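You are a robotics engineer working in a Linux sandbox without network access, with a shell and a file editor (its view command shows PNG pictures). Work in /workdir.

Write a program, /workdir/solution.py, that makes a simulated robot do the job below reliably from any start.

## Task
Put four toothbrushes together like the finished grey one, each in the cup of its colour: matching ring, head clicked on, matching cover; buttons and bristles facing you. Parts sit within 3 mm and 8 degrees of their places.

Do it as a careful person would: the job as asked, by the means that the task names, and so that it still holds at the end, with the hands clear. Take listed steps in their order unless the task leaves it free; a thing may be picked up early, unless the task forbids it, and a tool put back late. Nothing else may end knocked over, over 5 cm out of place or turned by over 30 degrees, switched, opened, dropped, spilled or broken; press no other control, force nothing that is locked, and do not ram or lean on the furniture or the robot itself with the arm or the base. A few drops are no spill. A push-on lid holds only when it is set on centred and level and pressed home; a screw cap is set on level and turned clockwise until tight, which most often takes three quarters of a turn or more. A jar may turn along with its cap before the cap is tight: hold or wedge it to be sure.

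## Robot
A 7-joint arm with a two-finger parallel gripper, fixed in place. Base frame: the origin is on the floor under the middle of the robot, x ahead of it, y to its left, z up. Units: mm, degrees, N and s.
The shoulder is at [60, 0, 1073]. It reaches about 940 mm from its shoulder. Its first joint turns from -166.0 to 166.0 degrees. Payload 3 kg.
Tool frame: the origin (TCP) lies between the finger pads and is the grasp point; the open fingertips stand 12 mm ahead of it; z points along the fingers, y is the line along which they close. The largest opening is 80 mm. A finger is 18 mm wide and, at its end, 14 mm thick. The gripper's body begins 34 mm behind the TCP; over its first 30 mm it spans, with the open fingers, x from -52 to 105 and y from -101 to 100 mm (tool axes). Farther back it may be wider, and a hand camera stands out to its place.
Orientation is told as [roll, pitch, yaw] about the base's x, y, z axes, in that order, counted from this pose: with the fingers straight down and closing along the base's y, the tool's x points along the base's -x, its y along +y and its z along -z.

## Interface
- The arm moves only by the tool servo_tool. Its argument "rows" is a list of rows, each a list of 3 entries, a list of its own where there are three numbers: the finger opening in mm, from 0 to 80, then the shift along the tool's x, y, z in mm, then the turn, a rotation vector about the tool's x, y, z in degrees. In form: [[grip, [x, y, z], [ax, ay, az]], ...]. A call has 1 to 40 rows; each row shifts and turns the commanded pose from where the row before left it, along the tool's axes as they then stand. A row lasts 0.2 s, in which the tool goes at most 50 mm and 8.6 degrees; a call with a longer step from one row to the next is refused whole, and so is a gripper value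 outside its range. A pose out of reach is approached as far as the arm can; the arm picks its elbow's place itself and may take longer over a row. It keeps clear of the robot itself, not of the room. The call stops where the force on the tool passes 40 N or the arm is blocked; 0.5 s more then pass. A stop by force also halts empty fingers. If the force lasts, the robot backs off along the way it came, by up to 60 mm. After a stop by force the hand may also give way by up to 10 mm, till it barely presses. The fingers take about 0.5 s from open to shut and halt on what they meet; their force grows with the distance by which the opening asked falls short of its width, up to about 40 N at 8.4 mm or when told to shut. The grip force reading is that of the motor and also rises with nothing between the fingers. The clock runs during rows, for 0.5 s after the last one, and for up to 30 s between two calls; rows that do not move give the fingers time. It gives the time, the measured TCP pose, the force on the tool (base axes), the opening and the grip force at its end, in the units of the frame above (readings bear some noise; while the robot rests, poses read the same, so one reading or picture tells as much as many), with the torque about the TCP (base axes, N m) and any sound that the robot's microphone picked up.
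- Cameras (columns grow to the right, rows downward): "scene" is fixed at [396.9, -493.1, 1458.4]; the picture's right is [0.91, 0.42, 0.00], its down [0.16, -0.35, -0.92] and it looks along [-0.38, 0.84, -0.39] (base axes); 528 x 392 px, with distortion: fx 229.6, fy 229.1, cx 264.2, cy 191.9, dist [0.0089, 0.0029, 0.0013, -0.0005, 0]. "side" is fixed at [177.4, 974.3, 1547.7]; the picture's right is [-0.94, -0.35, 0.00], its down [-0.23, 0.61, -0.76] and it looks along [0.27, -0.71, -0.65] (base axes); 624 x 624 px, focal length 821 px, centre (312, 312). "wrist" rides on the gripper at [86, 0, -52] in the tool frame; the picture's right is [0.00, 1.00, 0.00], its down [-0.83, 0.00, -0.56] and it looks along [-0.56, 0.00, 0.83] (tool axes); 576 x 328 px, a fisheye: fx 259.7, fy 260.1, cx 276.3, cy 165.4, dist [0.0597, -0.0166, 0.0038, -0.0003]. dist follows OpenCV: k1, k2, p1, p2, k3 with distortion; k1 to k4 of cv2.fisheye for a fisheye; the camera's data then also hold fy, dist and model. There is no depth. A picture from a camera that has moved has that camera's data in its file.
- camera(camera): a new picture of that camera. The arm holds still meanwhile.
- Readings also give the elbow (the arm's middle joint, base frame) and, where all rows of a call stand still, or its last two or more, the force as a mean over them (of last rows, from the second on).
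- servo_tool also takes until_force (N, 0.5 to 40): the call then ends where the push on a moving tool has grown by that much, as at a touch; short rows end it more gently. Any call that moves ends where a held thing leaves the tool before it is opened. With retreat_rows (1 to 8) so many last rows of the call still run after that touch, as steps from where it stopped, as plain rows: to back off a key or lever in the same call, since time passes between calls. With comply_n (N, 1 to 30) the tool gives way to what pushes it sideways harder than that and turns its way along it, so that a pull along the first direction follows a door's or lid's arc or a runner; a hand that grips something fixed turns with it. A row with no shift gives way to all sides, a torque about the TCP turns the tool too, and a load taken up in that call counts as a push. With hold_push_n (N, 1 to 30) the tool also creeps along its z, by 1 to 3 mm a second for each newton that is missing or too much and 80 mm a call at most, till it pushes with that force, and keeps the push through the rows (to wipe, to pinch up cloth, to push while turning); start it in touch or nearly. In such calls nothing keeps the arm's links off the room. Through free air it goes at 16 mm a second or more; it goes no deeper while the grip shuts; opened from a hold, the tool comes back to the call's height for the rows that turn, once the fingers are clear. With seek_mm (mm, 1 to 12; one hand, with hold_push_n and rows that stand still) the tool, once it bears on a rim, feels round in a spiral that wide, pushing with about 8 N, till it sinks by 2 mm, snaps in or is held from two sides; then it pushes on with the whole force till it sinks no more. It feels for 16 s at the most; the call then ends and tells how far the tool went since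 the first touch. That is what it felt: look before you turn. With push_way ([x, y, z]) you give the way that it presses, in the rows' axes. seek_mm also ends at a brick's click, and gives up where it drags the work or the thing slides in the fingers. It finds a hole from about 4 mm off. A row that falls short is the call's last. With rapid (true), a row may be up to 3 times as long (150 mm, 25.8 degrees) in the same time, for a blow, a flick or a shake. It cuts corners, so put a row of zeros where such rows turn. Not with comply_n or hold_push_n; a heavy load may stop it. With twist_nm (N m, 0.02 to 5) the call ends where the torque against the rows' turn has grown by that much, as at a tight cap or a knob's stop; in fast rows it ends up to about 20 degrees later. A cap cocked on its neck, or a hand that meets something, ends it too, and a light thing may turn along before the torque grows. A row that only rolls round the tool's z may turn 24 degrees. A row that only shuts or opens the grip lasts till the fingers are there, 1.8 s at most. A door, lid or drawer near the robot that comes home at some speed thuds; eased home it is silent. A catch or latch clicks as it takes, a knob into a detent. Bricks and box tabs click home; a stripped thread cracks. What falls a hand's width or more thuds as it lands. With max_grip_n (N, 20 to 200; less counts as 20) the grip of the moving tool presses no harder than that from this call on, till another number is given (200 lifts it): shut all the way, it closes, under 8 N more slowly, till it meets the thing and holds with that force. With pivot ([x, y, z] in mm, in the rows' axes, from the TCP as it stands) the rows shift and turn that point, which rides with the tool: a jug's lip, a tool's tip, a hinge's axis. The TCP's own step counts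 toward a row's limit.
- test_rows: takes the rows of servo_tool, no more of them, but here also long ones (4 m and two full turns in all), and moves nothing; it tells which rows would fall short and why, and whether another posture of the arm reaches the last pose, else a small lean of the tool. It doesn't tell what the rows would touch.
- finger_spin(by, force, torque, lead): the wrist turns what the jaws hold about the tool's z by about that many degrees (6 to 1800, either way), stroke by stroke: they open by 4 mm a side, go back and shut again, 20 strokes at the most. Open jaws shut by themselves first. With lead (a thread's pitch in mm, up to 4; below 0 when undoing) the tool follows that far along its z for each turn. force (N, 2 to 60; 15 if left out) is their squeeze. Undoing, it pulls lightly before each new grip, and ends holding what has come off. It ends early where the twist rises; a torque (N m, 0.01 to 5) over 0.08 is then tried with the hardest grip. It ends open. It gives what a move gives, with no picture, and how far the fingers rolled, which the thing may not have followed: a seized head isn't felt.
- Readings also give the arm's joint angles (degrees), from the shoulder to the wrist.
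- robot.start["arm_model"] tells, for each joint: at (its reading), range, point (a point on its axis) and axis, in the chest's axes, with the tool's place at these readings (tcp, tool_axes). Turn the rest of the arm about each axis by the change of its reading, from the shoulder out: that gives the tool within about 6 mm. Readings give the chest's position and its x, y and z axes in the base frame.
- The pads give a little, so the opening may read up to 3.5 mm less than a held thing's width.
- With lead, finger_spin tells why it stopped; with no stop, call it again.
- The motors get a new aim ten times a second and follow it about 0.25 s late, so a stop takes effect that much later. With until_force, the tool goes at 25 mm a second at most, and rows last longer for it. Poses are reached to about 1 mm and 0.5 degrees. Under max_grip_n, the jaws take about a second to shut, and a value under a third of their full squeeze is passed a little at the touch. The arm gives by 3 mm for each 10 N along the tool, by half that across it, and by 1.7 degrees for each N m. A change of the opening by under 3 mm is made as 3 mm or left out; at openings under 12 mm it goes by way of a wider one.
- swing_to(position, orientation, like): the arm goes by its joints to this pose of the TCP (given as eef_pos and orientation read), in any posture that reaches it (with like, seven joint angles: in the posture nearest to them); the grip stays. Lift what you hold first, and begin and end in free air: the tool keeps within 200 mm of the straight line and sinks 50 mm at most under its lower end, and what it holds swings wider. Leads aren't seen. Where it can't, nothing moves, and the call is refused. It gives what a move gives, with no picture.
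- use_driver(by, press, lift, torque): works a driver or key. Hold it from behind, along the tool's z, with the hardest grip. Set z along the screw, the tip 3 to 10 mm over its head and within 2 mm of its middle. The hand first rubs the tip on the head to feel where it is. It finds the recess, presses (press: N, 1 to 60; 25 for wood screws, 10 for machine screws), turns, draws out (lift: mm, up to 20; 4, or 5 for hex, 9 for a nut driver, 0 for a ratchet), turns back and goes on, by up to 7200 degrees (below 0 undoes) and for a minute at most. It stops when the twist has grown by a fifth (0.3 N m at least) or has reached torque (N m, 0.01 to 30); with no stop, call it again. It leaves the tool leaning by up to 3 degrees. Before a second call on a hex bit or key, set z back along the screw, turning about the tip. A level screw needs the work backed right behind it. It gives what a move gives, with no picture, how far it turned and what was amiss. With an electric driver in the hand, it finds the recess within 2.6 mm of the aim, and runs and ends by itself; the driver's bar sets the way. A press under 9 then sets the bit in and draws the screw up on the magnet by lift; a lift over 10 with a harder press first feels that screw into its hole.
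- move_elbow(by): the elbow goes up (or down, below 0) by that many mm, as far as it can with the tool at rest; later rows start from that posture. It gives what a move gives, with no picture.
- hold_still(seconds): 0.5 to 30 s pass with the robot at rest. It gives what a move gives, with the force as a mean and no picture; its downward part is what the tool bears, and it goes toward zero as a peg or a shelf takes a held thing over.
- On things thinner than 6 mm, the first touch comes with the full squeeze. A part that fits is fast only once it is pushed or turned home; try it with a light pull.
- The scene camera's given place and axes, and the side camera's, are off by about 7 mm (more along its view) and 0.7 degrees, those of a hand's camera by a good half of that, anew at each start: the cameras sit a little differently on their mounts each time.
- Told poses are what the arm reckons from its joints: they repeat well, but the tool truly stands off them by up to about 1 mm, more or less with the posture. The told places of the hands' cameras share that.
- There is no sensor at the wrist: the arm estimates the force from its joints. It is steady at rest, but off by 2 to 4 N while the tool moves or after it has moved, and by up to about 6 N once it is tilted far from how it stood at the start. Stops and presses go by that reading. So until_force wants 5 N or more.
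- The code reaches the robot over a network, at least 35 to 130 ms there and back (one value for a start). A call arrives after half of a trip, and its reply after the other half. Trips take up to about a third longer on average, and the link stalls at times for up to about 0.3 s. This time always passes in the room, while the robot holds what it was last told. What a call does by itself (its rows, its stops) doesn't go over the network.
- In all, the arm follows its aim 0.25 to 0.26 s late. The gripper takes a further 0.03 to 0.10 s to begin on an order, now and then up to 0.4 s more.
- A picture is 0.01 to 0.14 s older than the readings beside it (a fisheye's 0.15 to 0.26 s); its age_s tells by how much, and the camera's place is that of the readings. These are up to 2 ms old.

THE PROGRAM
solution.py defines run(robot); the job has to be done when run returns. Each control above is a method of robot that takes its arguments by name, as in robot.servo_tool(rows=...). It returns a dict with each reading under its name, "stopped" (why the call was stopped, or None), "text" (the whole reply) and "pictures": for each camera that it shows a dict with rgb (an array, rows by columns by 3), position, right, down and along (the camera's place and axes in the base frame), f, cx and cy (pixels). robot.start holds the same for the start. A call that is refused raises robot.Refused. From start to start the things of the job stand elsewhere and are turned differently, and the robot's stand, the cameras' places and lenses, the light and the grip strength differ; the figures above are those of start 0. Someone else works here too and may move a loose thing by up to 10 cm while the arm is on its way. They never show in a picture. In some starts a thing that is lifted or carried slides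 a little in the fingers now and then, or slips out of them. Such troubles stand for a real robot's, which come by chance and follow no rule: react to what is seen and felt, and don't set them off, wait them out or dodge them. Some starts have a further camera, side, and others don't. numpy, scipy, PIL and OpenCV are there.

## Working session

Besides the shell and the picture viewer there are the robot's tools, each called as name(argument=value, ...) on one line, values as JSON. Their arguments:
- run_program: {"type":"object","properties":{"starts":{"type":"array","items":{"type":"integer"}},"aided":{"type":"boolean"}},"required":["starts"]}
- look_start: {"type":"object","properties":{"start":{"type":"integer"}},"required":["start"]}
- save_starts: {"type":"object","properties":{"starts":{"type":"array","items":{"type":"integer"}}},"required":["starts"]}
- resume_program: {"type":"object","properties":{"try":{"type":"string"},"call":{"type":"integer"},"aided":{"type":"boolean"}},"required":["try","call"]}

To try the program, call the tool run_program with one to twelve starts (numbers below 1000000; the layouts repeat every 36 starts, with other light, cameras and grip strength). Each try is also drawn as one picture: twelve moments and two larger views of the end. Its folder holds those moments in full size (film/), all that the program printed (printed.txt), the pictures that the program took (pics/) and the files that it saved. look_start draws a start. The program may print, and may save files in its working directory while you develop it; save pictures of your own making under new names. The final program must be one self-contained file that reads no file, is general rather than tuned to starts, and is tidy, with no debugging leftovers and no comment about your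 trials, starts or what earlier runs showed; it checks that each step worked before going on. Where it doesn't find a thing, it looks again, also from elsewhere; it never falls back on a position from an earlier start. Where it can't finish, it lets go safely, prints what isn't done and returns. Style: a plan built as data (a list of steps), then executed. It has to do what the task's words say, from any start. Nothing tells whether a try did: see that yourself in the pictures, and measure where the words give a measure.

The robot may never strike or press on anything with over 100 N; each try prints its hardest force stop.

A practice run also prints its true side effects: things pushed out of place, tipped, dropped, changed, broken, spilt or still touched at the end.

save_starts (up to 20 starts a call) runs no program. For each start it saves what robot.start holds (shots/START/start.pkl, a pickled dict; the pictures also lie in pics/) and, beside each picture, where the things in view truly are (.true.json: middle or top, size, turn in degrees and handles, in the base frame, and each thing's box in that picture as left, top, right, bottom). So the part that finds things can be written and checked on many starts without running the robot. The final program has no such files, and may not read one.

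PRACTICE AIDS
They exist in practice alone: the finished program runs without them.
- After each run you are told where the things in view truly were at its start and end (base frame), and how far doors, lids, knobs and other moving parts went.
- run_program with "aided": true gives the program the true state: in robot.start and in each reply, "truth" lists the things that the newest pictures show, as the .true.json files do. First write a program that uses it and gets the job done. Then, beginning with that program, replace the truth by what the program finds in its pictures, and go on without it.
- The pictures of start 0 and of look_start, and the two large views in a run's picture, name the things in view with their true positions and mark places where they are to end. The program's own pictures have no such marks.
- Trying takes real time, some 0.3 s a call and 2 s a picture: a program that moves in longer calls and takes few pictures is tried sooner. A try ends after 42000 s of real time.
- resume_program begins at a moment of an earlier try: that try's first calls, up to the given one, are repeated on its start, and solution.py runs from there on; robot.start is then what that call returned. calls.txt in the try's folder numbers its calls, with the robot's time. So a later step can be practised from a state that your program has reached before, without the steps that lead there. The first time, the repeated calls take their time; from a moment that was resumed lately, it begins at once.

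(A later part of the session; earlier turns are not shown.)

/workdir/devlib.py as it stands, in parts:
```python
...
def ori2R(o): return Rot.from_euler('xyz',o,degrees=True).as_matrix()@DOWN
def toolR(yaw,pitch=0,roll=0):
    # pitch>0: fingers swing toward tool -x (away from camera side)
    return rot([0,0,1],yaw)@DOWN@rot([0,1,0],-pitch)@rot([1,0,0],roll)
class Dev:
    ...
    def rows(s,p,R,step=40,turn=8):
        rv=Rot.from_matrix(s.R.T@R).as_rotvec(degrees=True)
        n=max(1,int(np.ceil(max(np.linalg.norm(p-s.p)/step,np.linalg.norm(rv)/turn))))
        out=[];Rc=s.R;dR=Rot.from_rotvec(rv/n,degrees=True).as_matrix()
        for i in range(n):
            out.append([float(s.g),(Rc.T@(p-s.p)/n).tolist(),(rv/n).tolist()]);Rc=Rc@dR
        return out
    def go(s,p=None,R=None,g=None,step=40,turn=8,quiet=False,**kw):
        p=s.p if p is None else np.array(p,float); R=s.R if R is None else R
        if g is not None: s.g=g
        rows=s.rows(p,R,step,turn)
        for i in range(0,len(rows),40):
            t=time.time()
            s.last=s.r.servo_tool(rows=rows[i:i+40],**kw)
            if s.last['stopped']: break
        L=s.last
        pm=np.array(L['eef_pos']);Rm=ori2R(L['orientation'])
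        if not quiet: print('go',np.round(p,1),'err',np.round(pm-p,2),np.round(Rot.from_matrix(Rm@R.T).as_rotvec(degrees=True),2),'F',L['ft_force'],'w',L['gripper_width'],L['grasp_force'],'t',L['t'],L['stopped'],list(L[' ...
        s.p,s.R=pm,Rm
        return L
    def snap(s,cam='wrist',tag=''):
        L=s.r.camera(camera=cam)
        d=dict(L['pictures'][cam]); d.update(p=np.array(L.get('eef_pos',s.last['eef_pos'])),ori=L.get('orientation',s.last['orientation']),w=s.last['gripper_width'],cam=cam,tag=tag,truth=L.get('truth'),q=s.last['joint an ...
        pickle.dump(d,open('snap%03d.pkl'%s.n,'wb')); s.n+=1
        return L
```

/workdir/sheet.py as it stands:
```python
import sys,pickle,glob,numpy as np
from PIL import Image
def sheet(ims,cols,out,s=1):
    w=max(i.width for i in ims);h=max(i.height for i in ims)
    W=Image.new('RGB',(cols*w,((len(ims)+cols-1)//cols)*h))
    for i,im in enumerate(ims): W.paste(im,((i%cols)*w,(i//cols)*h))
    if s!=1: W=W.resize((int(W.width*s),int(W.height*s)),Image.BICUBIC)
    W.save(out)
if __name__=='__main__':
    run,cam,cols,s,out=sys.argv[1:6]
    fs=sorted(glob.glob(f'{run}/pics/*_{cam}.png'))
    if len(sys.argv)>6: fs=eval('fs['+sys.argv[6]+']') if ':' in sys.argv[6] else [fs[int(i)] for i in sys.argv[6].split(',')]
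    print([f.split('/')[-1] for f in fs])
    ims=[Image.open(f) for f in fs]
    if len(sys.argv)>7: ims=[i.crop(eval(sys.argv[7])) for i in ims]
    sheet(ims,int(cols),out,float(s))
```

View /workdir/v/a.png

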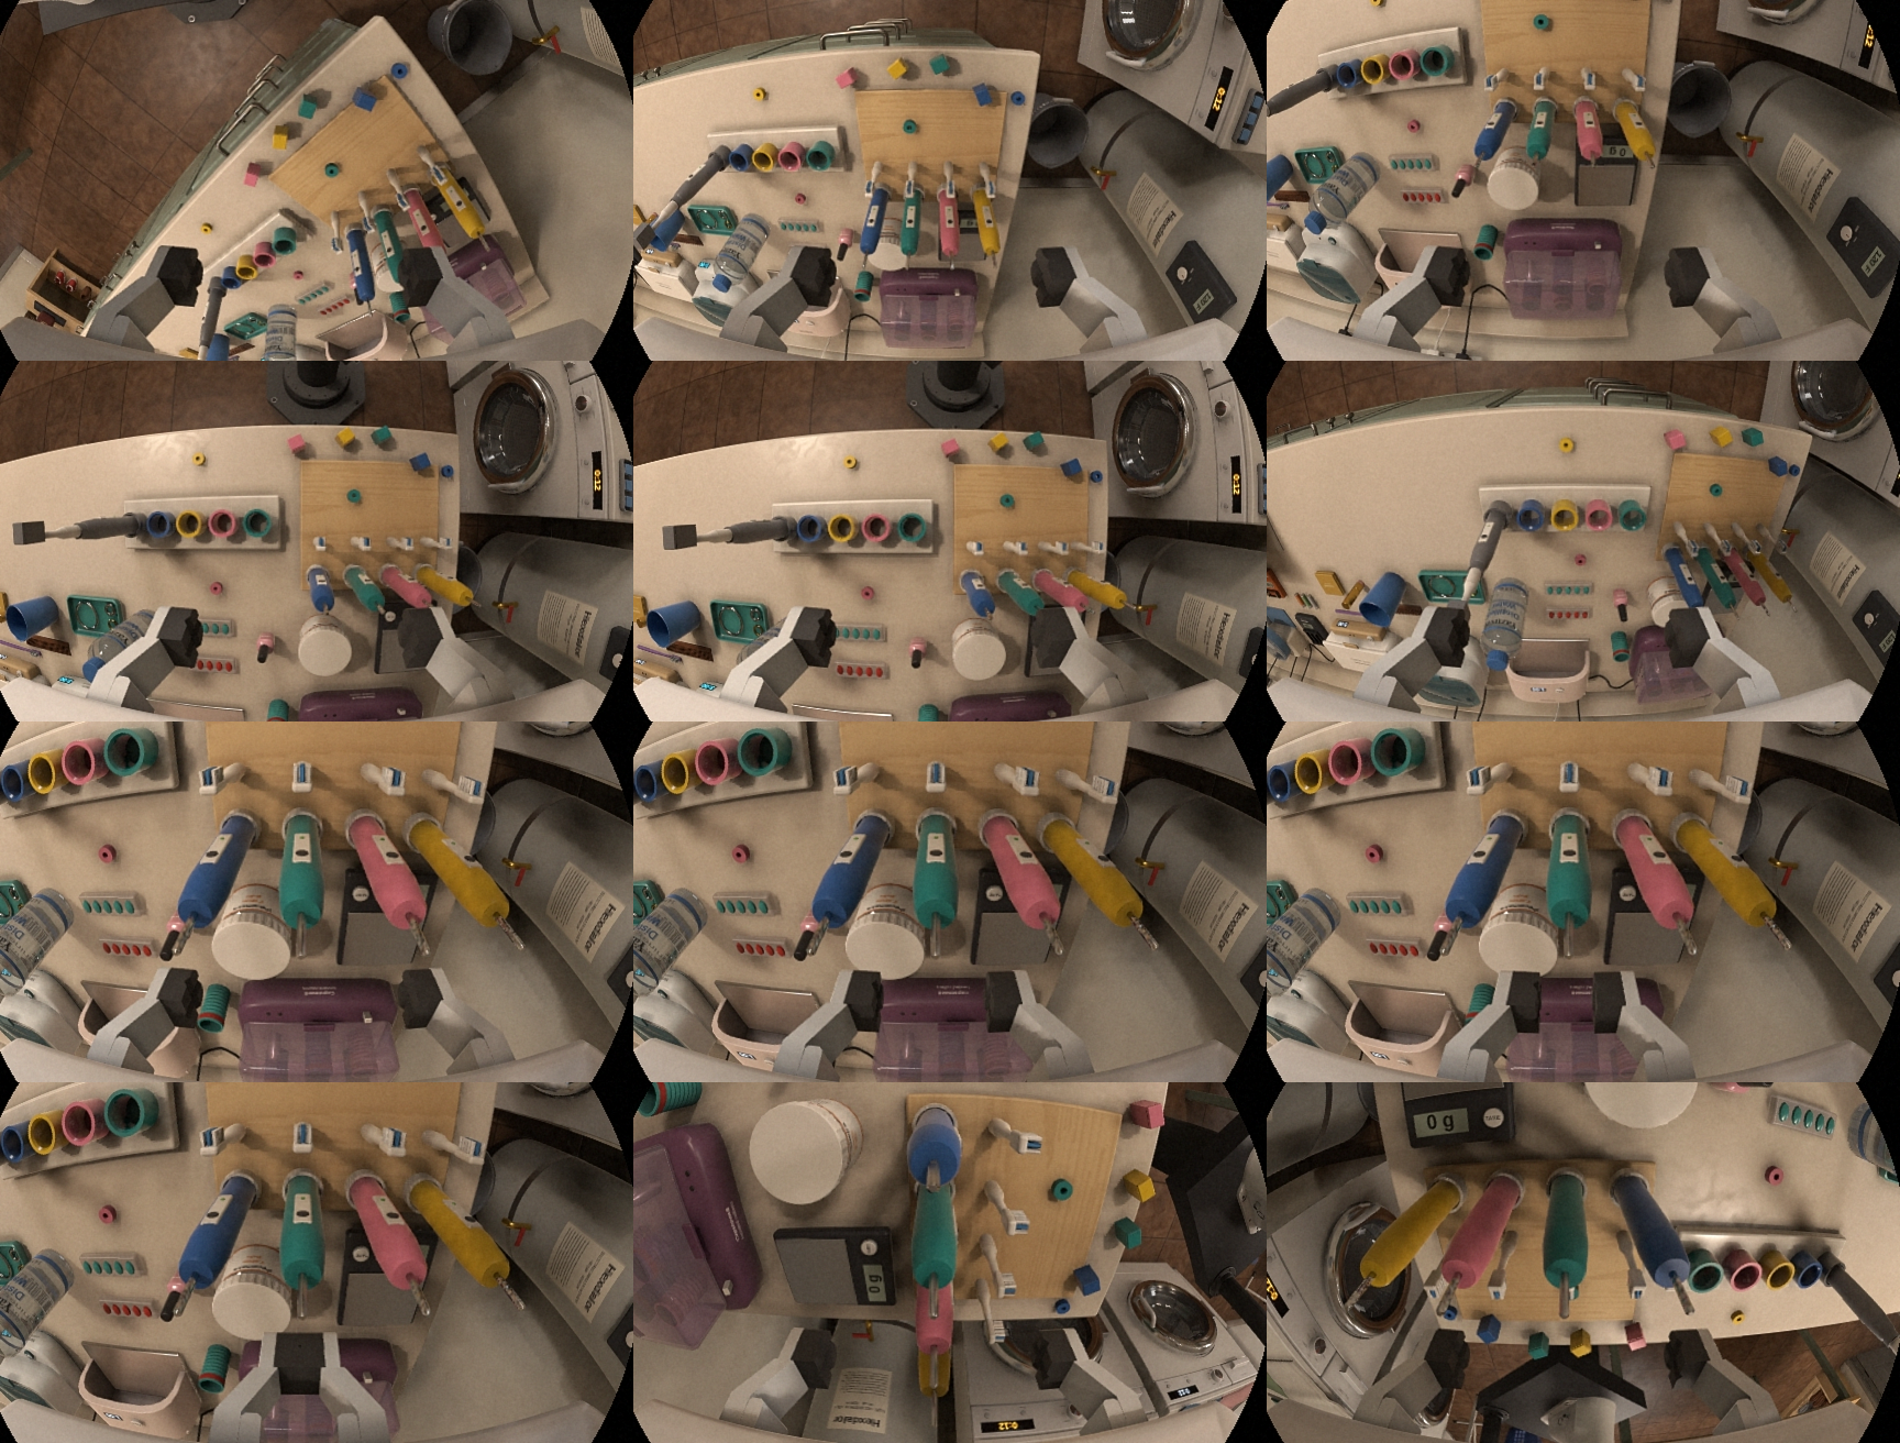

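View /workdir/v/b.png

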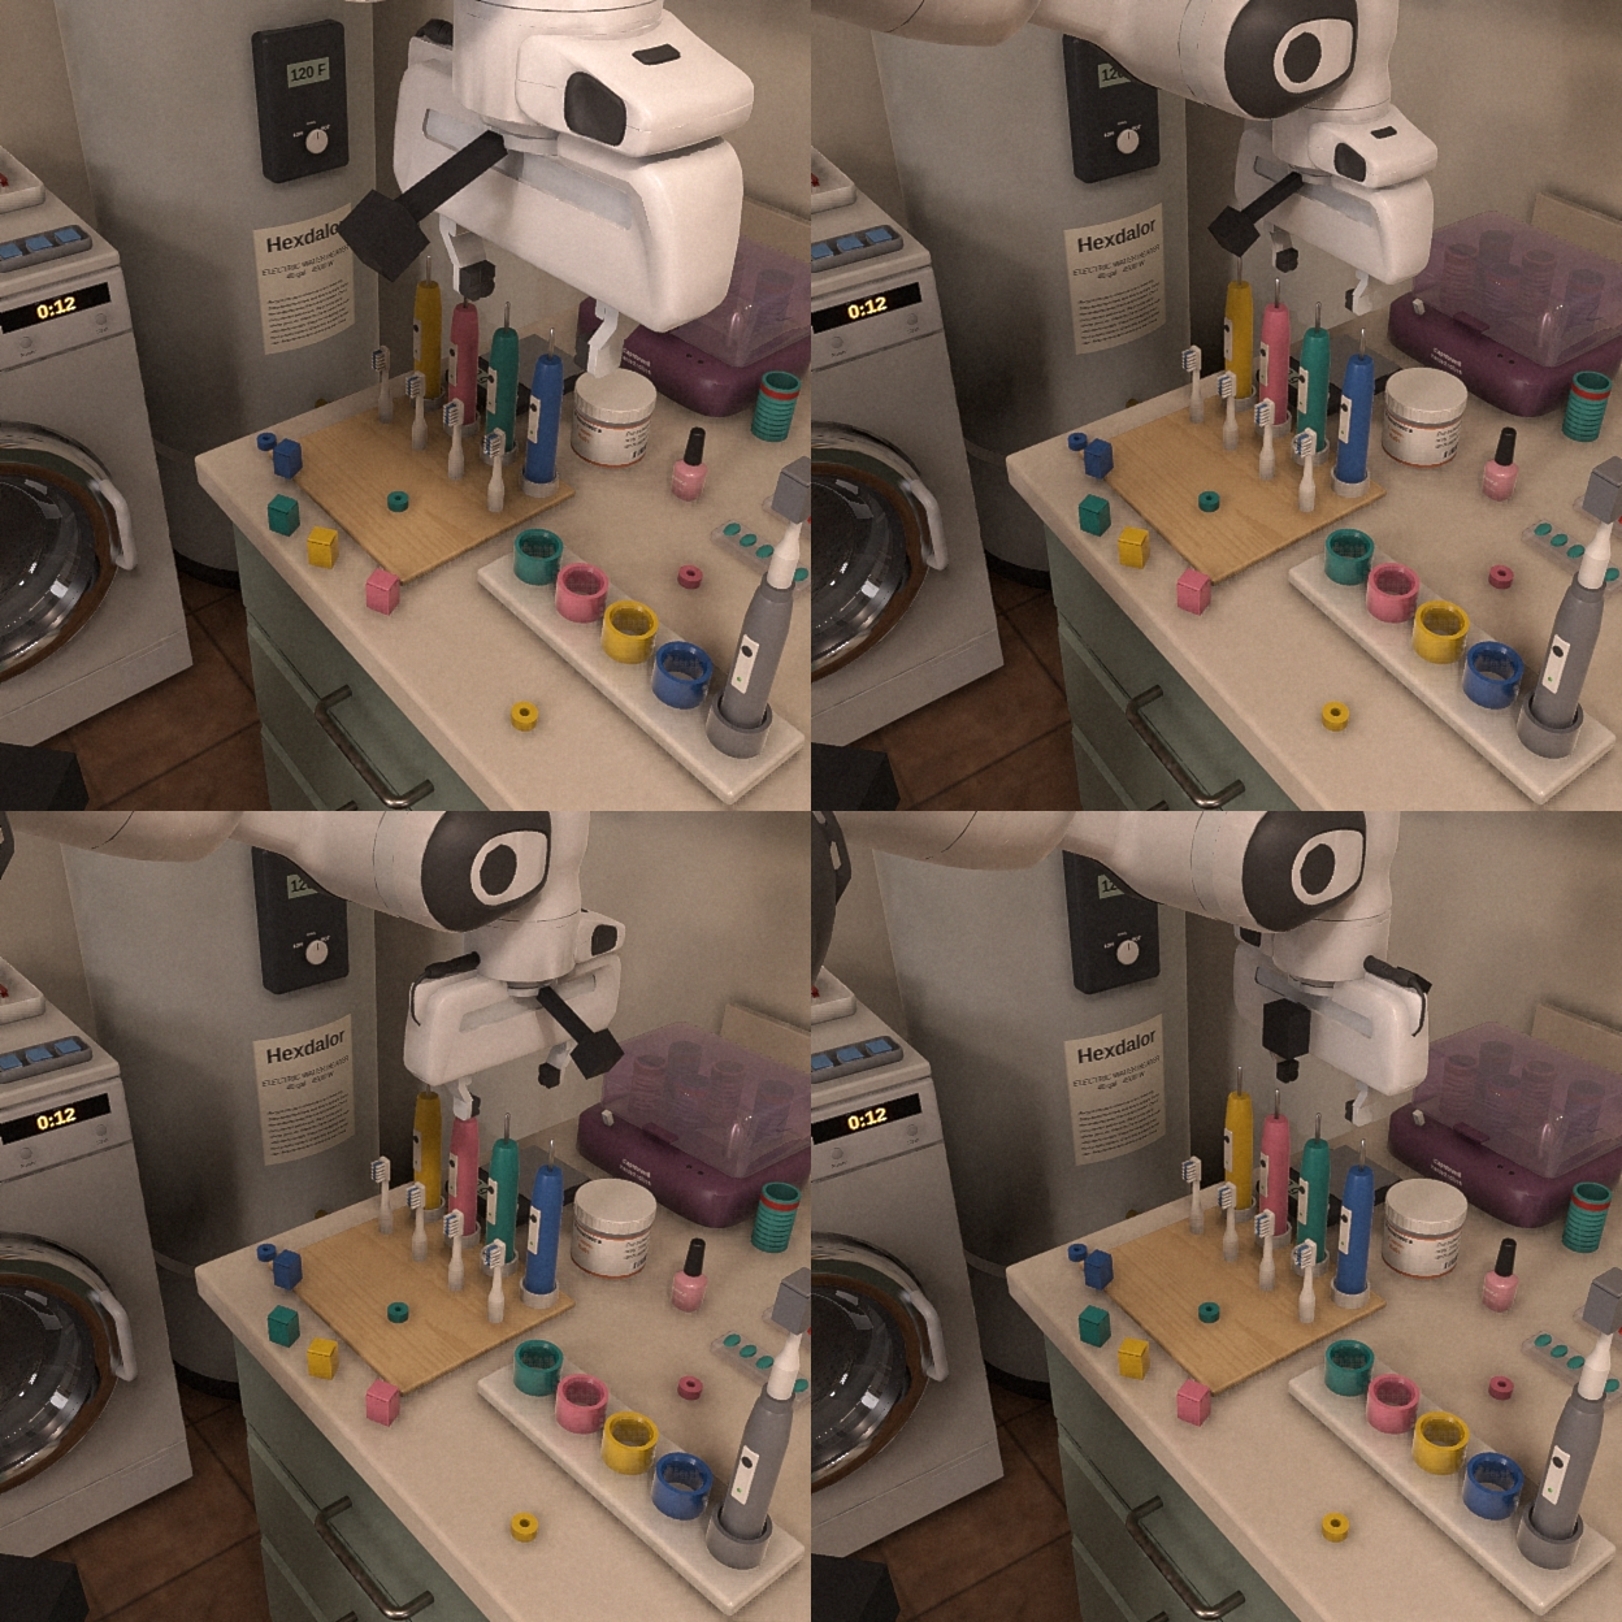

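```bash
cd /workdir; cat > exp.py <<'E'
def run(robot):
    d=Dev(robot)
    U=np.array([1,-1,0])/2**.5;V=np.array([1,1,0])/2**.5;Z=np.array([0,0,1.])
    O=np.array([404,587,0.])
    P=lambda u,v,z:O+u*U+v*V+z*Z
    d.go(P(200,-50,1200),toolR(45,-30)); print(d.last['text'])
    print(robot.test_rows(rows=d.rows(P(350,-50,1200),toolR(45,-30))))
    d.go(P(350,-50,1200),toolR(45,-30)); print(d.last['text'])
    T=P(150,-150,1100)
    d.go(T,toolR(45))
    def show(tag,L): print(tag,np.round(np.array(L['eef_pos'])-T,2),L['orientation'],L['ft_force'],L['t'])
    for i in range(2): show('hold',robot.hold_still(seconds=0.5))
    for i in range(2): show('zero',robot.servo_tool(rows=[[80,[0,0,0],[0,0,0]]]))
    for i in range(8): show('+x.2',robot.servo_tool(rows=[[80,[0.2,0,0],[0,0,0]]]))
    for i in range(8): show('-x.2',robot.servo_tool(rows=[[80,[-0.2,0,0],[0,0,0]]]))
    for k in range(3):
        show('+y100',robot.servo_tool(rows=[[80,[0,25,0],[0,0,0]]]*4))
        show('-y100',robot.servo_tool(rows=[[80,[0,-25,0],[0,0,0]]]*4))
    for k in range(3):
        show('-z50',robot.servo_tool(rows=[[80,[0,0,-25],[0,0,0]]]*2))
        show('+z50 slow',robot.servo_tool(rows=[[80,[0,0,5],[0,0,0]]]*10))
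    for k in range(10):
        show('+z2',robot.servo_tool(rows=[[80,[0,0,2],[0,0,0]]]))
    for k in range(3):
        show('+z4 uf',robot.servo_tool(rows=[[80,[0,0,2],[0,0,0]]]*2,until_force=6))
    for k in range(5):
        show('-z2',robot.servo_tool(rows=[[80,[0,0,-2],[0,0,0]]]))
    d.go(quiet=True)
    for k in range(5): d.go(T,toolR(45))
E
cat devlib.py exp.py > solution.py; python3 - <<'E'
import pickle,numpy as np
from devlib import *
for s in range(0,36,4):
    d=pickle.load(open(f'shots/{s}/start.pkl','rb'))
    w=d['pictures']['wrist'];R=np.array(d['arm_model']['tool_axes']).T; R2=ori2R(d['orientation'])
    print(s,np.round(R2.T@(w['position']-d['eef_pos']),1),np.round(R2.T@w['right'],4),np.round(R2.T@w['along'],4),w['cx'],w['cy'],w['dist'],np.round(np.array(d['arm_model']['tcp'])+d['chest position']-d['eef_pos'],1))
E
```

```text
0 [ 87.1  -0.4 -52.8] [-1.4e-03  1.0e+00 -6.0e-04] [-5.621e-01 -3.000e-04  8.271e-01] 276.3 165.4 [ 0.0597 -0.0166  0.0038 -0.0003] [ 0.2 -0.1 -0.2]
4 [ 86.8  -0.7 -52.7] [ 5.e-04  1.e+00 -5.e-04] [-5.611e-01  7.000e-04  8.278e-01] 276.3 165.4 [ 0.0597 -0.0166  0.0038 -0.0003] [ 0.2  0.2 -0.3]
8 [ 87.  -1. -53.] [ 5.0e-04  1.0e+00 -1.3e-03] [-0.5611  0.0014  0.8278] 276.3 165.4 [ 0.0597 -0.0166  0.0038 -0.0003] [-0.  -0.3  0. ]
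12 [ 86.9  -0.7 -52.8] [ 2.e-04  1.e+00 -1.e-04] [-5.611e-01  1.000e-04  8.278e-01] 276.3 165.4 [ 0.0597 -0.0166  0.0038 -0.0003] [ 0.3 -0.1  0.1]
16 [ 86.9  -0.8 -52.7] [ 1.2e-03  1.0e+00 -2.0e-04] [-0.5621  0.0009  0.8271] 276.3 165.4 [ 0.0597 -0.0166  0.0038 -0.0003] [ 0.1  0.  -0. ]
20 [ 86.9  -1.  -52.9] [9.0e-04 1.0e+00 1.3e-03] [-5.626e-01 -5.000e-04  8.268e-01] 276.3 165.4 [ 0.0597 -0.0166  0.0038 -0.0003] [-0.1  0.  -0.1]
24 [ 86.5  -0.7 -52.9] [-7.0e-04  1.0e+00 -1.4e-03] [-5.625e-01  8.000e-04  8.268e-01] 276.3 165.4 [ 0.0597 -0.0166  0.0038 -0.0003] [ 0.4 -0.1  0. ]
28 [ 87.2  -0.7 -53. ] [0.0017 1.     0.    ] [-0.5627  0.0009  0.8267] 276.3 165.4 [ 0.0597 -0.0166  0.0038 -0.0003] [ 0.  -0.1  0. ]
32 [ 86.9  -0.9 -52.7] [2.e-04 1.e+00 7.e-04] [-5.629e-01 -5.000e-04  8.266e-01] 276.3 165.4 [ 0.0597 -0.0166  0.0038 -0.0003] [ 0.2  0.  -0.1]
```

run_program(starts=[3], aided=true)

```text
start 3: the program ran to its end; ended at 61 s after 60 calls; force stops 0; side effects: none; picture: runs/005_start3/film.png
truly, at the start (base frame, mm): toothbrush handle middle [484.0, 508.0, 950.0], turned -45.0 degrees; marker ring middle [401.0, 421.0, 872.0], turned -150.0 degrees; bristle cover middle [306.0, 385.0, 874.0], turned 72.0 degrees; toothbrush handle middle [444.0, 547.0, 950.0], turned -45.0 degrees; marker ring middle [652.0, 371.0, 864.0], turned 60.0 degrees; bristle cover middle [407.0, 307.0, 874.0], turned -110.0 degrees; toothbrush handle middle [404.0, 587.0, 950.0], turned -45.0 degrees; marker ring middle [526.0, 211.0, 864.0], turned 101.0 degrees; bristle cover middle [349.0, 350.0, 874.0], turned -98.0 degrees; toothbrush handle middle [523.0, 468.0, 950.0], turned -45.0 degrees; marker ring middle [258.0, 500.0, 864.0], turned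 -176.0 degrees; bristle cover middle [292.0, 454.0, 882.0], turned 160.0 degrees; brush head middle [366.0, 548.0, 910.0], turned -45.0 degrees; brush head middle [405.0, 509.0, 910.0], turned -45.0 degrees; brush head middle [445.0, 469.0, 910.0], turned -45.0 degrees; brush head middle [485.0, 430.0, 910.0], turned -45.0 degrees
truly, at the end (base frame, mm): toothbrush handle middle [484.0, 508.0, 950.0], turned -45.0 degrees; marker ring middle [401.0, 421.0, 872.0], turned -150.0 degrees; bristle cover middle [306.0, 385.0, 874.0], turned 72.0 degrees; toothbrush handle middle [444.0, 547.0, 950.0], turned -45.0 degrees; marker ring middle [652.0, 371.0, 864.0], turned 60.0 degrees; bristle cover middle [407.0, 307.0, 874.0], turned -110.0 degrees; toothbrush handle middle [404.0, 587.0, 950.0], turned -45.0 degrees; marker ring middle [526.0, 211.0, 864.0], turned 101.0 degrees; bristle cover middle [349.0, 350.0, 874.0], turned -98.0 degrees; toothbrush handle middle [523.0, 468.0, 950.0], turned -45.0 degrees; marker ring middle [258.0, 500.0, 864.0], turned -176.0 degrees; bristle cover middle [292.0, 454.0, 882.0], turned 160.0 degrees; brush head middle [366.0, 548.0, 910.0], turned -45.0 degrees; brush head middle [405.0, 509.0, 910.0], turned -45.0 degrees; brush head middle [445.0, 469.0, 910.0], turned -45.0 degrees; brush head middle [485.0, 430.0, 910.0], turned -45.0 degrees
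37  0.1 ] [0.1, 0.0, 45.3] [0.7, 1.3, -0.4] 24.9
+y100 [-71.1   70.53  -0.2 ] [-0.1, 0.0, 45.2] [-0.8, 0.1, 0.3] 26.2
-y100 [-0.4  -0.57 -0.8 ] [0.1, 0.0, 45.3] [0.3, 0.9, 0.5] 27.6
+y100 [-71.1   70.43   0.  ] [-0.1, 0.0, 45.2] [-0.2, -0.2, 0.8] 29.0
-y100 [ 0.5  -0.77  0.5 ] [0.1, -0.1, 45.3] [0.6, -0.5, -1.0] 30.4
-z50 [ 0.   -0.57 49.5 ] [0.0, 0.0, 45.2] [-0.7, 0.9, 0.7] 31.4
+z50 slow [ 0.   -0.27 -0.4 ] [0.0, 0.0, 45.2] [-1.4, -0.6, 0.6] 34.0
-z50 [ 0.1  -0.67 50.4 ] [0.0, -0.1, 45.2] [1.4, 0.3, 0.0] 34.9
+z50 slow [-0.2  -0.17 -0.4 ] [0.0, 0.0, 45.2] [-1.6, 0.8, -1.1] 37.5
-z50 [ 0.   -0.57 49.9 ] [0.0, 0.0, 45.2] [-0.2, 1.4, -0.6] 38.5
+z50 slow [ 0.1  -0.27  0.  ] [0.0, 0.0, 45.2] [-0.1, 0.3, 0.3] 41.1
+z2 [ 0.1  -0.17 -2.6 ] [0.0, 0.0, 45.2] [-0.8, 0.7, -0.2] 41.9
+z2 [ 0.2  -0.47 -4.5 ] [0.0, 0.0, 45.2] [-0.5, 0.2, -0.4] 42.6
+z2 [ 0.1  -0.27 -6.5 ] [0.0, 0.0, 45.2] [-0.7, -0.8, -0.3] 43.4
+z2 [ 0.1  -0.27 -8.6 ] [0.0, 0.0, 45.2] [-0.6, 1.0, -0.1] 44.2
+z2 [ 0.1  -0.27 -9.9 ] [0.0, 0.0, 45.2] [-0.8, 1.3, -0.5] 45.0
+z2 [  0.3   -0.17 -12.  ] [0.0, 0.0, 45.2] [0.0, 0.0, -1.0] 45.8
+z2 [  0.1   -0.37 -14.4 ] [0.0, 0.0, 45.2] [0.7, 1.1, -0.6] 46.5
+z2 [  0.3   -0.37 -16.6 ] [0.0, 0.0, 45.2] [-0.2, -0.3, -0.5] 47.3
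+z2 [  0.2   -0.37 -18.5 ] [0.0, 0.0, 45.2] [-0.9, 0.6, 0.3] 48.1
+z2 [  0.1   -0.37 -20.8 ] [0.0, 0.0, 45.2] [-0.8, 0.8, 0.5] 48.9
+z4 uf [  0.3   -0.07 -24.  ] [0.0, 0.0, 45.2] [0.9, -0.2, 1.4] 49.9
+z4 uf [  0.2   -0.07 -27.8 ] [0.0, 0.0, 45.2] [0.0, 1.3, -0.5] 50.9
+z4 uf [  0.2   -0.07 -32.  ] [0.0, 0.0, 45.2] [-0.4, 0.7, 0.4] 51.8
-z2 [  0.4   -0.07 -29.8 ] [0.0, 0.0, 45.2] [0.3, 1.0, -1.2] 52.6
-z2 [  0.4    0.03 -27.6 ] [0.0, 0.0, 45.2] [-1.6, -1.2, -1.1] 53.4
-z2 [  0.3   -0.17 -25.9 ] [0.0, 0.0, 45.2] [-1.0, 1.2, -0.6] 54.2
-z2 [  0.1   -0.17 -24.7 ] [0.0, 0.0, 45.2] [-1.1, 0.6, -0.8] 55.0
-z2 [  0.2   -0.17 -22.4 ] [0.0, 0.0, 45.2] [-1.6, 1.0, 0.7] 55.8
go [ 404.   374.9 1100. ] err [-0.2  -0.27  0.3 ] [0.  0.  0.2] F [0.6, 1.0, 1.2] w 79.9 0.0 t 57.3 None [] 0.4s
go [ 404.   374.9 1100. ] err [-0.2  -0.37  0.5 ] [ 0.   0.  -0.3] F [0.6, 0.5, 0.4] w 79.9 0.0 t 58.1 None [] 0.6s
go [ 404.   374.9 1100. ] err [ 0.8   0.33 -0.7 ] [0.  0.  0.2] F [-0.6, 0.4, -0.1] w 79.9 0.0 t 58.9 None [] 0.4s
go [ 404.   374.9 1100. ] err [-0.9   0.33  0.3 ] [ 0.07 -0.07 -0.3 ] F [-0.6, 0.5, 0.0] w 79.9 0.1 t 59.9 None [] 0.5s
go [ 404.   374.9 1100. ] err [-0.1  -0.97  0.  ] [ 0.07 -0.07  0.2 ] F [-0.5, 0.3, -0.4] w 79.9 0.0 t 60.7 None [] 0.4s
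```

```bash
cd /workdir; head -52 runs/005_start3/printed.txt | grep -v chest | cut -c1-420
```

```text
go [ 510.1  410.2 1200. ] err [-5.57 -0.72 -1.6 ] [ 0.24 -0.74 -1.  ] F [-0.7, -0.7, 1.0] w 79.9 0.1 t 2.8 None [] 1.6s
t: 2.8
eef_pos: [504.5, 409.5, 1198.4]
orientation: [-0.4, 29.3, 43.8]
ft_force: [-0.7, -0.7, 1.0]
torque: [0.32, -0.12, 0.11]
gripper_width: 79.9
grasp_force: 0.1
joint angles: [48.3, 46.4, -16.2, 27.5, 9.2, 136.1, -5.0]
elbow: [266.1, 195.9, 1233.1]
out of reach, approached as far as the arm can: row 7 (row 7: the arm is stretched; short by 6.0 mm and 1.0 degrees)
joints allow a turn about the tool's z of: [130.0, -210.0]
{'stopped': None, 'text': 'would fall short: row 1, 2, 3, 4 (row 1: the arm is stretched; short by 10.0 mm and 0.0 degrees; no clear posture reaches the last pose from here; it does with the tool turned by [21.0, -21.0, 0.0] degrees about the base axes)', 'would fall short': 'row 1, 2, 3, 4 (row 1: the arm is stretched; short by 10.0 mm and 0.0 degrees; no clear posture reaches the last pose from here; it does with t
go [ 616.1  304.2 1200. ] err [-92.13  84.34  -1.5 ] [ 0.31 -0.81 -1.  ] F [-0.9, -0.5, 3.5] w 79.9 0.1 t 3.8 None [] 0.5s
t: 3.8
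eef_pos: [524.0, 388.5, 1198.5]
orientation: [-0.4, 29.2, 43.8]
ft_force: [-0.9, -0.5, 3.5]
torque: [0.24, -0.09, -0.04]
gripper_width: 79.9
grasp_force: 0.1
joint angles: [44.5, 47.3, -12.1, 25.6, 5.4, 136.6, -7.0]
elbow: [277.0, 189.1, 1228.1]
out of reach, approached as far as the arm can: row 1 (row 1: the arm is stretched; short by 10.0 mm and 0.0 degrees)
joints allow a turn about the tool's z of: [130.0, -210.0]
go [ 404.   374.9 1100. ] err [-0.1  -0.77  0.1 ] [-0.07 -0.21  0.1 ] F [0.5, 1.2, -0.1] w 79.9 0.0 t 5.9 None [] 1.1s
hold [ 0.1  -0.57  0.3 ] [-0.1, 0.0, 45.2] [0.4, 1.4, 0.2] 7.0
hold [ 0.1  -0.57  0.3 ] [-0.1, 0.0, 45.2] [0.5, 1.5, 0.2] 8.1
zero [ 0.1  -0.57  0.3 ] [-0.1, 0.0, 45.2] [0.5, 1.5, 0.3] 8.8
zero [ 0.1  -0.57  0.3 ] [-0.1, 0.0, 45.2] [0.5, 1.4, 0.2] 9.6
+x.2 [ 0.1  -0.57  0.3 ] [-0.1, 0.0, 45.2] [0.5, 1.5, 0.3] 10.4
+x.2 [ 0.1  -0.57  0.3 ] [-0.1, 0.0, 45.2] [0.5, 1.4, 0.2] 11.2
+x.2 [ 0.1  -0.57  0.3 ] [-0.1, 0.0, 45.2] [0.5, 1.5, 0.2] 12.0
+x.2 [-1.   -1.17  0.4 ] [-0.1, 0.0, 45.2] [0.2, 0.6, -0.6] 12.8
+x.2 [-1.   -1.17  0.3 ] [-0.1, 0.0, 45.2] [0.1, 0.5, -0.7] 13.5
+x.2 [-1.   -1.17  0.3 ] [-0.1, 0.0, 45.2] [0.3, 0.4, -0.7] 14.3
+x.2 [-1.   -1.17  0.3 ] [-0.1, 0.0, 45.2] [0.4, 0.5, -0.6] 15.1
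+x.2 [-1.   -1.17  0.3 ] [-0.1, 0.0, 45.2] [0.3, 0.6, -0.6] 15.9
-x.2 [-1.   -1.17  0.3 ] [-0.1, 0.0, 45.2] [0.3, 0.5, -0.6] 16.6
-x.2 [-1.   -1.17  0.3 ] [-0.1, 0.0, 45.2] [0.3, 0.7, -0.6] 17.4
-x.2 [-1.   -1.17  0.3 ] [-0.1, 0.0, 45.2] [0.4, 0.5, -0.4] 18.2
-x.2 [-1.   -1.17  0.3 ] [-0.1, 0.0, 45.2] [0.2, 0.7, -0.6] 19.0
-x.2 [-1.   -1.17  0.3 ] [-0.1, 0.0, 45.2] [0.3, 0.6, -0.6] 19.8
-x.2 [ 0.   -0.57  0.  ] [-0.1, 0.0, 45.2] [-0.2, 0.0, 0.7] 20.6
-x.2 [ 0.   -0.57  0.  ] [-0.1, 0.0, 45.2] [-0.3, -0.1, 0.7] 21.3
-x.2 [ 0.   -0.57  0.  ] [-0.1, 0.0, 45.2] [-0.4, 0.0, 0.7] 22.1
+y100 [-70.9   70.23  -0.3 ] [-0.2, 0.0, 45.1] [-0.4, -0.9, -0.5] 23.5
-y100 [-0.4  -0.37  0.1 ] [0.1, 0.0, 45.3] [0.7, 1.3, -0.4] 24.9
```

```bash
cd /workdir
python3 - <<'E'
s=open('devlib.py').read()
s=s.replace("        s.p,s.R=pm,Rm\n","        if L['stopped'] or 'out of reach' in L['text']: s.p,s.R=pm,Rm; print('   ',L['text'].split('elbow')[1].split('chest')[0].replace('\\n',' | '))\n        else: s.p,s.R=p,R\n")
s+='''    def look(s,target,yaw,pitch=0,dist=110,off=0,tag=''):
        # put target at distance dist from the camera, off degrees from the optical axis toward the TCP
        R=toolR(yaw,pitch); a=np.radians(34.2+off)
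        pt=np.array([87,0,-53.])+dist*np.array([-np.sin(a),0,np.cos(a)])
        s.go(np.array(target)-R@pt,R); s.r.hold_still(seconds=0.5); s.snap(tag=tag)
'''
open('devlib.py','w').write(s)
E
cat > exp.py <<'E'
def run(robot):
    import sys; sys.stdout=open('log.txt','w',buffering=1)
    d=Dev(robot)
    U=np.array([1,-1,0])/2**.5;V=np.array([1,1,0])/2**.5;Z=np.array([0,0,1.])
    O=np.array([404,587,0.])
    P=lambda u,v,z:O+u*U+v*V+z*Z
    for u,v,y in [(80,-200,45),(200,-200,45),(300,-150,45),(300,-100,90),(250,-100,135),(150,-50,180),(150,-100,225),(150,-100,135),(100,-100,0),(150,-100,-45)]:
        d.go(P(u,v,1170),toolR(y)); d.snap(); robot.hold_still(seconds=0.5); d.snap()
    # handle top
    for y in (-45,0,45,90,135):
        d.go(P(168,0,1052),toolR(y)); robot.hold_still(seconds=0.5); d.snap()
    d.go(P(168,-100,1070),toolR(45))
    # handle from the front
    d.go(P(168,-25,1020),toolR(45,35)); d.snap()
    d.go(P(168,-100,1020),toolR(45,35)); d.snap()
    d.go(P(168,-85,945),toolR(45,35)); d.snap()
    d.go(P(168,-56,975),toolR(45,20)); d.snap()
    d.go(P(200,-100,1060),toolR(45,0))
    d.go(P(200,-56,1060),toolR(135,0)); d.snap()
    d.go(P(200,-56,975),toolR(135,35)); d.snap()
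    d.go(P(230,-90,1060),toolR(135,0)); d.snap()
    # cups
    d.go(P(300,-110,1060),toolR(45,0)); d.snap()
    d.go(P(300,-110,940),toolR(45,0)); d.snap()
    d.go(P(300,-50,940),toolR(45,0)); d.snap()
    d.go(P(300,-150,930),toolR(45,30)); d.snap()
    d.go(P(450,-200,1000),toolR(45,45)); d.snap()
    d.go(P(450,-140,1000),toolR(45,45)); d.snap()
    d.go(P(450,-140,1100),toolR(45,45)); d.snap()
    d.go(P(380,-150,1160),toolR(45,0))
    d.go(P(380,-90,1160),toolR(135,0));d.snap()
    d.go(P(400,-90,1100),toolR(135,40)); d.snap()
    d.go(P(300,-150,1160),toolR(45,0))
    # ring and cover
    d.go([401,421,1000],toolR(45,0)); d.snap()
    d.go([401,421,930],toolR(45,0)); d.snap()
    d.go([407,307,1000],toolR(45,0))
    for y in (-20,25,70,115):
        d.go([407,307,925],toolR(y,0)); d.snap()
    d.go([526,211,925],toolR(45,0)); d.snap()
    d.go([526,211,895],toolR(45,0)); d.snap()
E
cat devlib.py exp.py > solution.py
```

```text
(no output)
```

run_program(starts=[3], aided=true)

```text
start 3: the program ran to its end; ended at 102 s after 108 calls; force stops 0; side effects: none; picture: runs/006_start3/film.png
truly, at the start (base frame, mm): toothbrush handle middle [484.0, 508.0, 950.0], turned -45.0 degrees; marker ring middle [401.0, 421.0, 872.0], turned -150.0 degrees; bristle cover middle [306.0, 385.0, 874.0], turned 72.0 degrees; toothbrush handle middle [444.0, 547.0, 950.0], turned -45.0 degrees; marker ring middle [652.0, 371.0, 864.0], turned 60.0 degrees; bristle cover middle [407.0, 307.0, 874.0], turned -110.0 degrees; toothbrush handle middle [404.0, 587.0, 950.0], turned -45.0 degrees; marker ring middle [526.0, 211.0, 864.0], turned 101.0 degrees; bristle cover middle [349.0, 350.0, 874.0], turned -98.0 degrees; toothbrush handle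 middle [523.0, 468.0, 950.0], turned -45.0 degrees; marker ring middle [258.0, 500.0, 864.0], turned -176.0 degrees; bristle cover middle [292.0, 454.0, 882.0], turned 160.0 degrees; brush head middle [366.0, 548.0, 910.0], turned -45.0 degrees; brush head middle [405.0, 509.0, 910.0], turned -45.0 degrees; brush head middle [445.0, 469.0, 910.0], turned -45.0 degrees; brush head middle [485.0, 430.0, 910.0], turned -45.0 degrees
truly, at the end (base frame, mm): toothbrush handle middle [484.0, 508.0, 950.0], turned -45.0 degrees; marker ring middle [401.0, 421.0, 872.0], turned -150.0 degrees; bristle cover middle [306.0, 385.0, 874.0], turned 72.0 degrees; toothbrush handle middle [444.0, 547.0, 950.0], turned -45.0 degrees; marker ring middle [652.0, 371.0, 864.0], turned 60.0 degrees; bristle cover middle [407.0, 307.0, 874.0], turned -110.0 degrees; toothbrush handle middle [404.0, 587.0, 950.0], turned -45.0 degrees; marker ring middle [526.0, 211.0, 864.0], turned 101.0 degrees; bristle cover middle [349.0, 350.0, 874.0], turned -98.0 degrees; toothbrush handle middle [523.0, 468.0, 950.0], turned -45.0 degrees; marker ring middle [258.0, 500.0, 864.0], turned -176.0 degrees; bristle cover middle [292.0, 454.0, 882.0], turned 160.0 degrees; brush head middle [366.0, 548.0, 910.0], turned -45.0 degrees; brush head middle [405.0, 509.0, 910.0], turned -45.0 degrees; brush head middle [445.0, 469.0, 910.0], turned -41.0 degrees; brush head middle [485.0, 430.0, 910.0], turned -45.0 degrees
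```

```bash
cd /workdir; grep -v '^go' runs/006_start3/log.txt | head; python3 sheet.py runs/006_start3 wrist 3 2 v/a.png 21,23,25,26,27,28,29,30,31 "(116,0,436,328)"; python3 sheet.py runs/006_start3 wrist 3 2 v/b.png 34,35,36,37,38,39,40,41,43 "(116,0,436,328)"
```

```text
['049_wrist.png', '056_wrist.png', '063_wrist.png', '067_wrist.png', '069_wrist.png', '071_wrist.png', '073_wrist.png', '077_wrist.png', '079_wrist.png']
['086_wrist.png', '088_wrist.png', '090_wrist.png', '093_wrist.png', '095_wrist.png', '097_wrist.png', '101_wrist.png', '103_wrist.png', '109_wrist.png']
```

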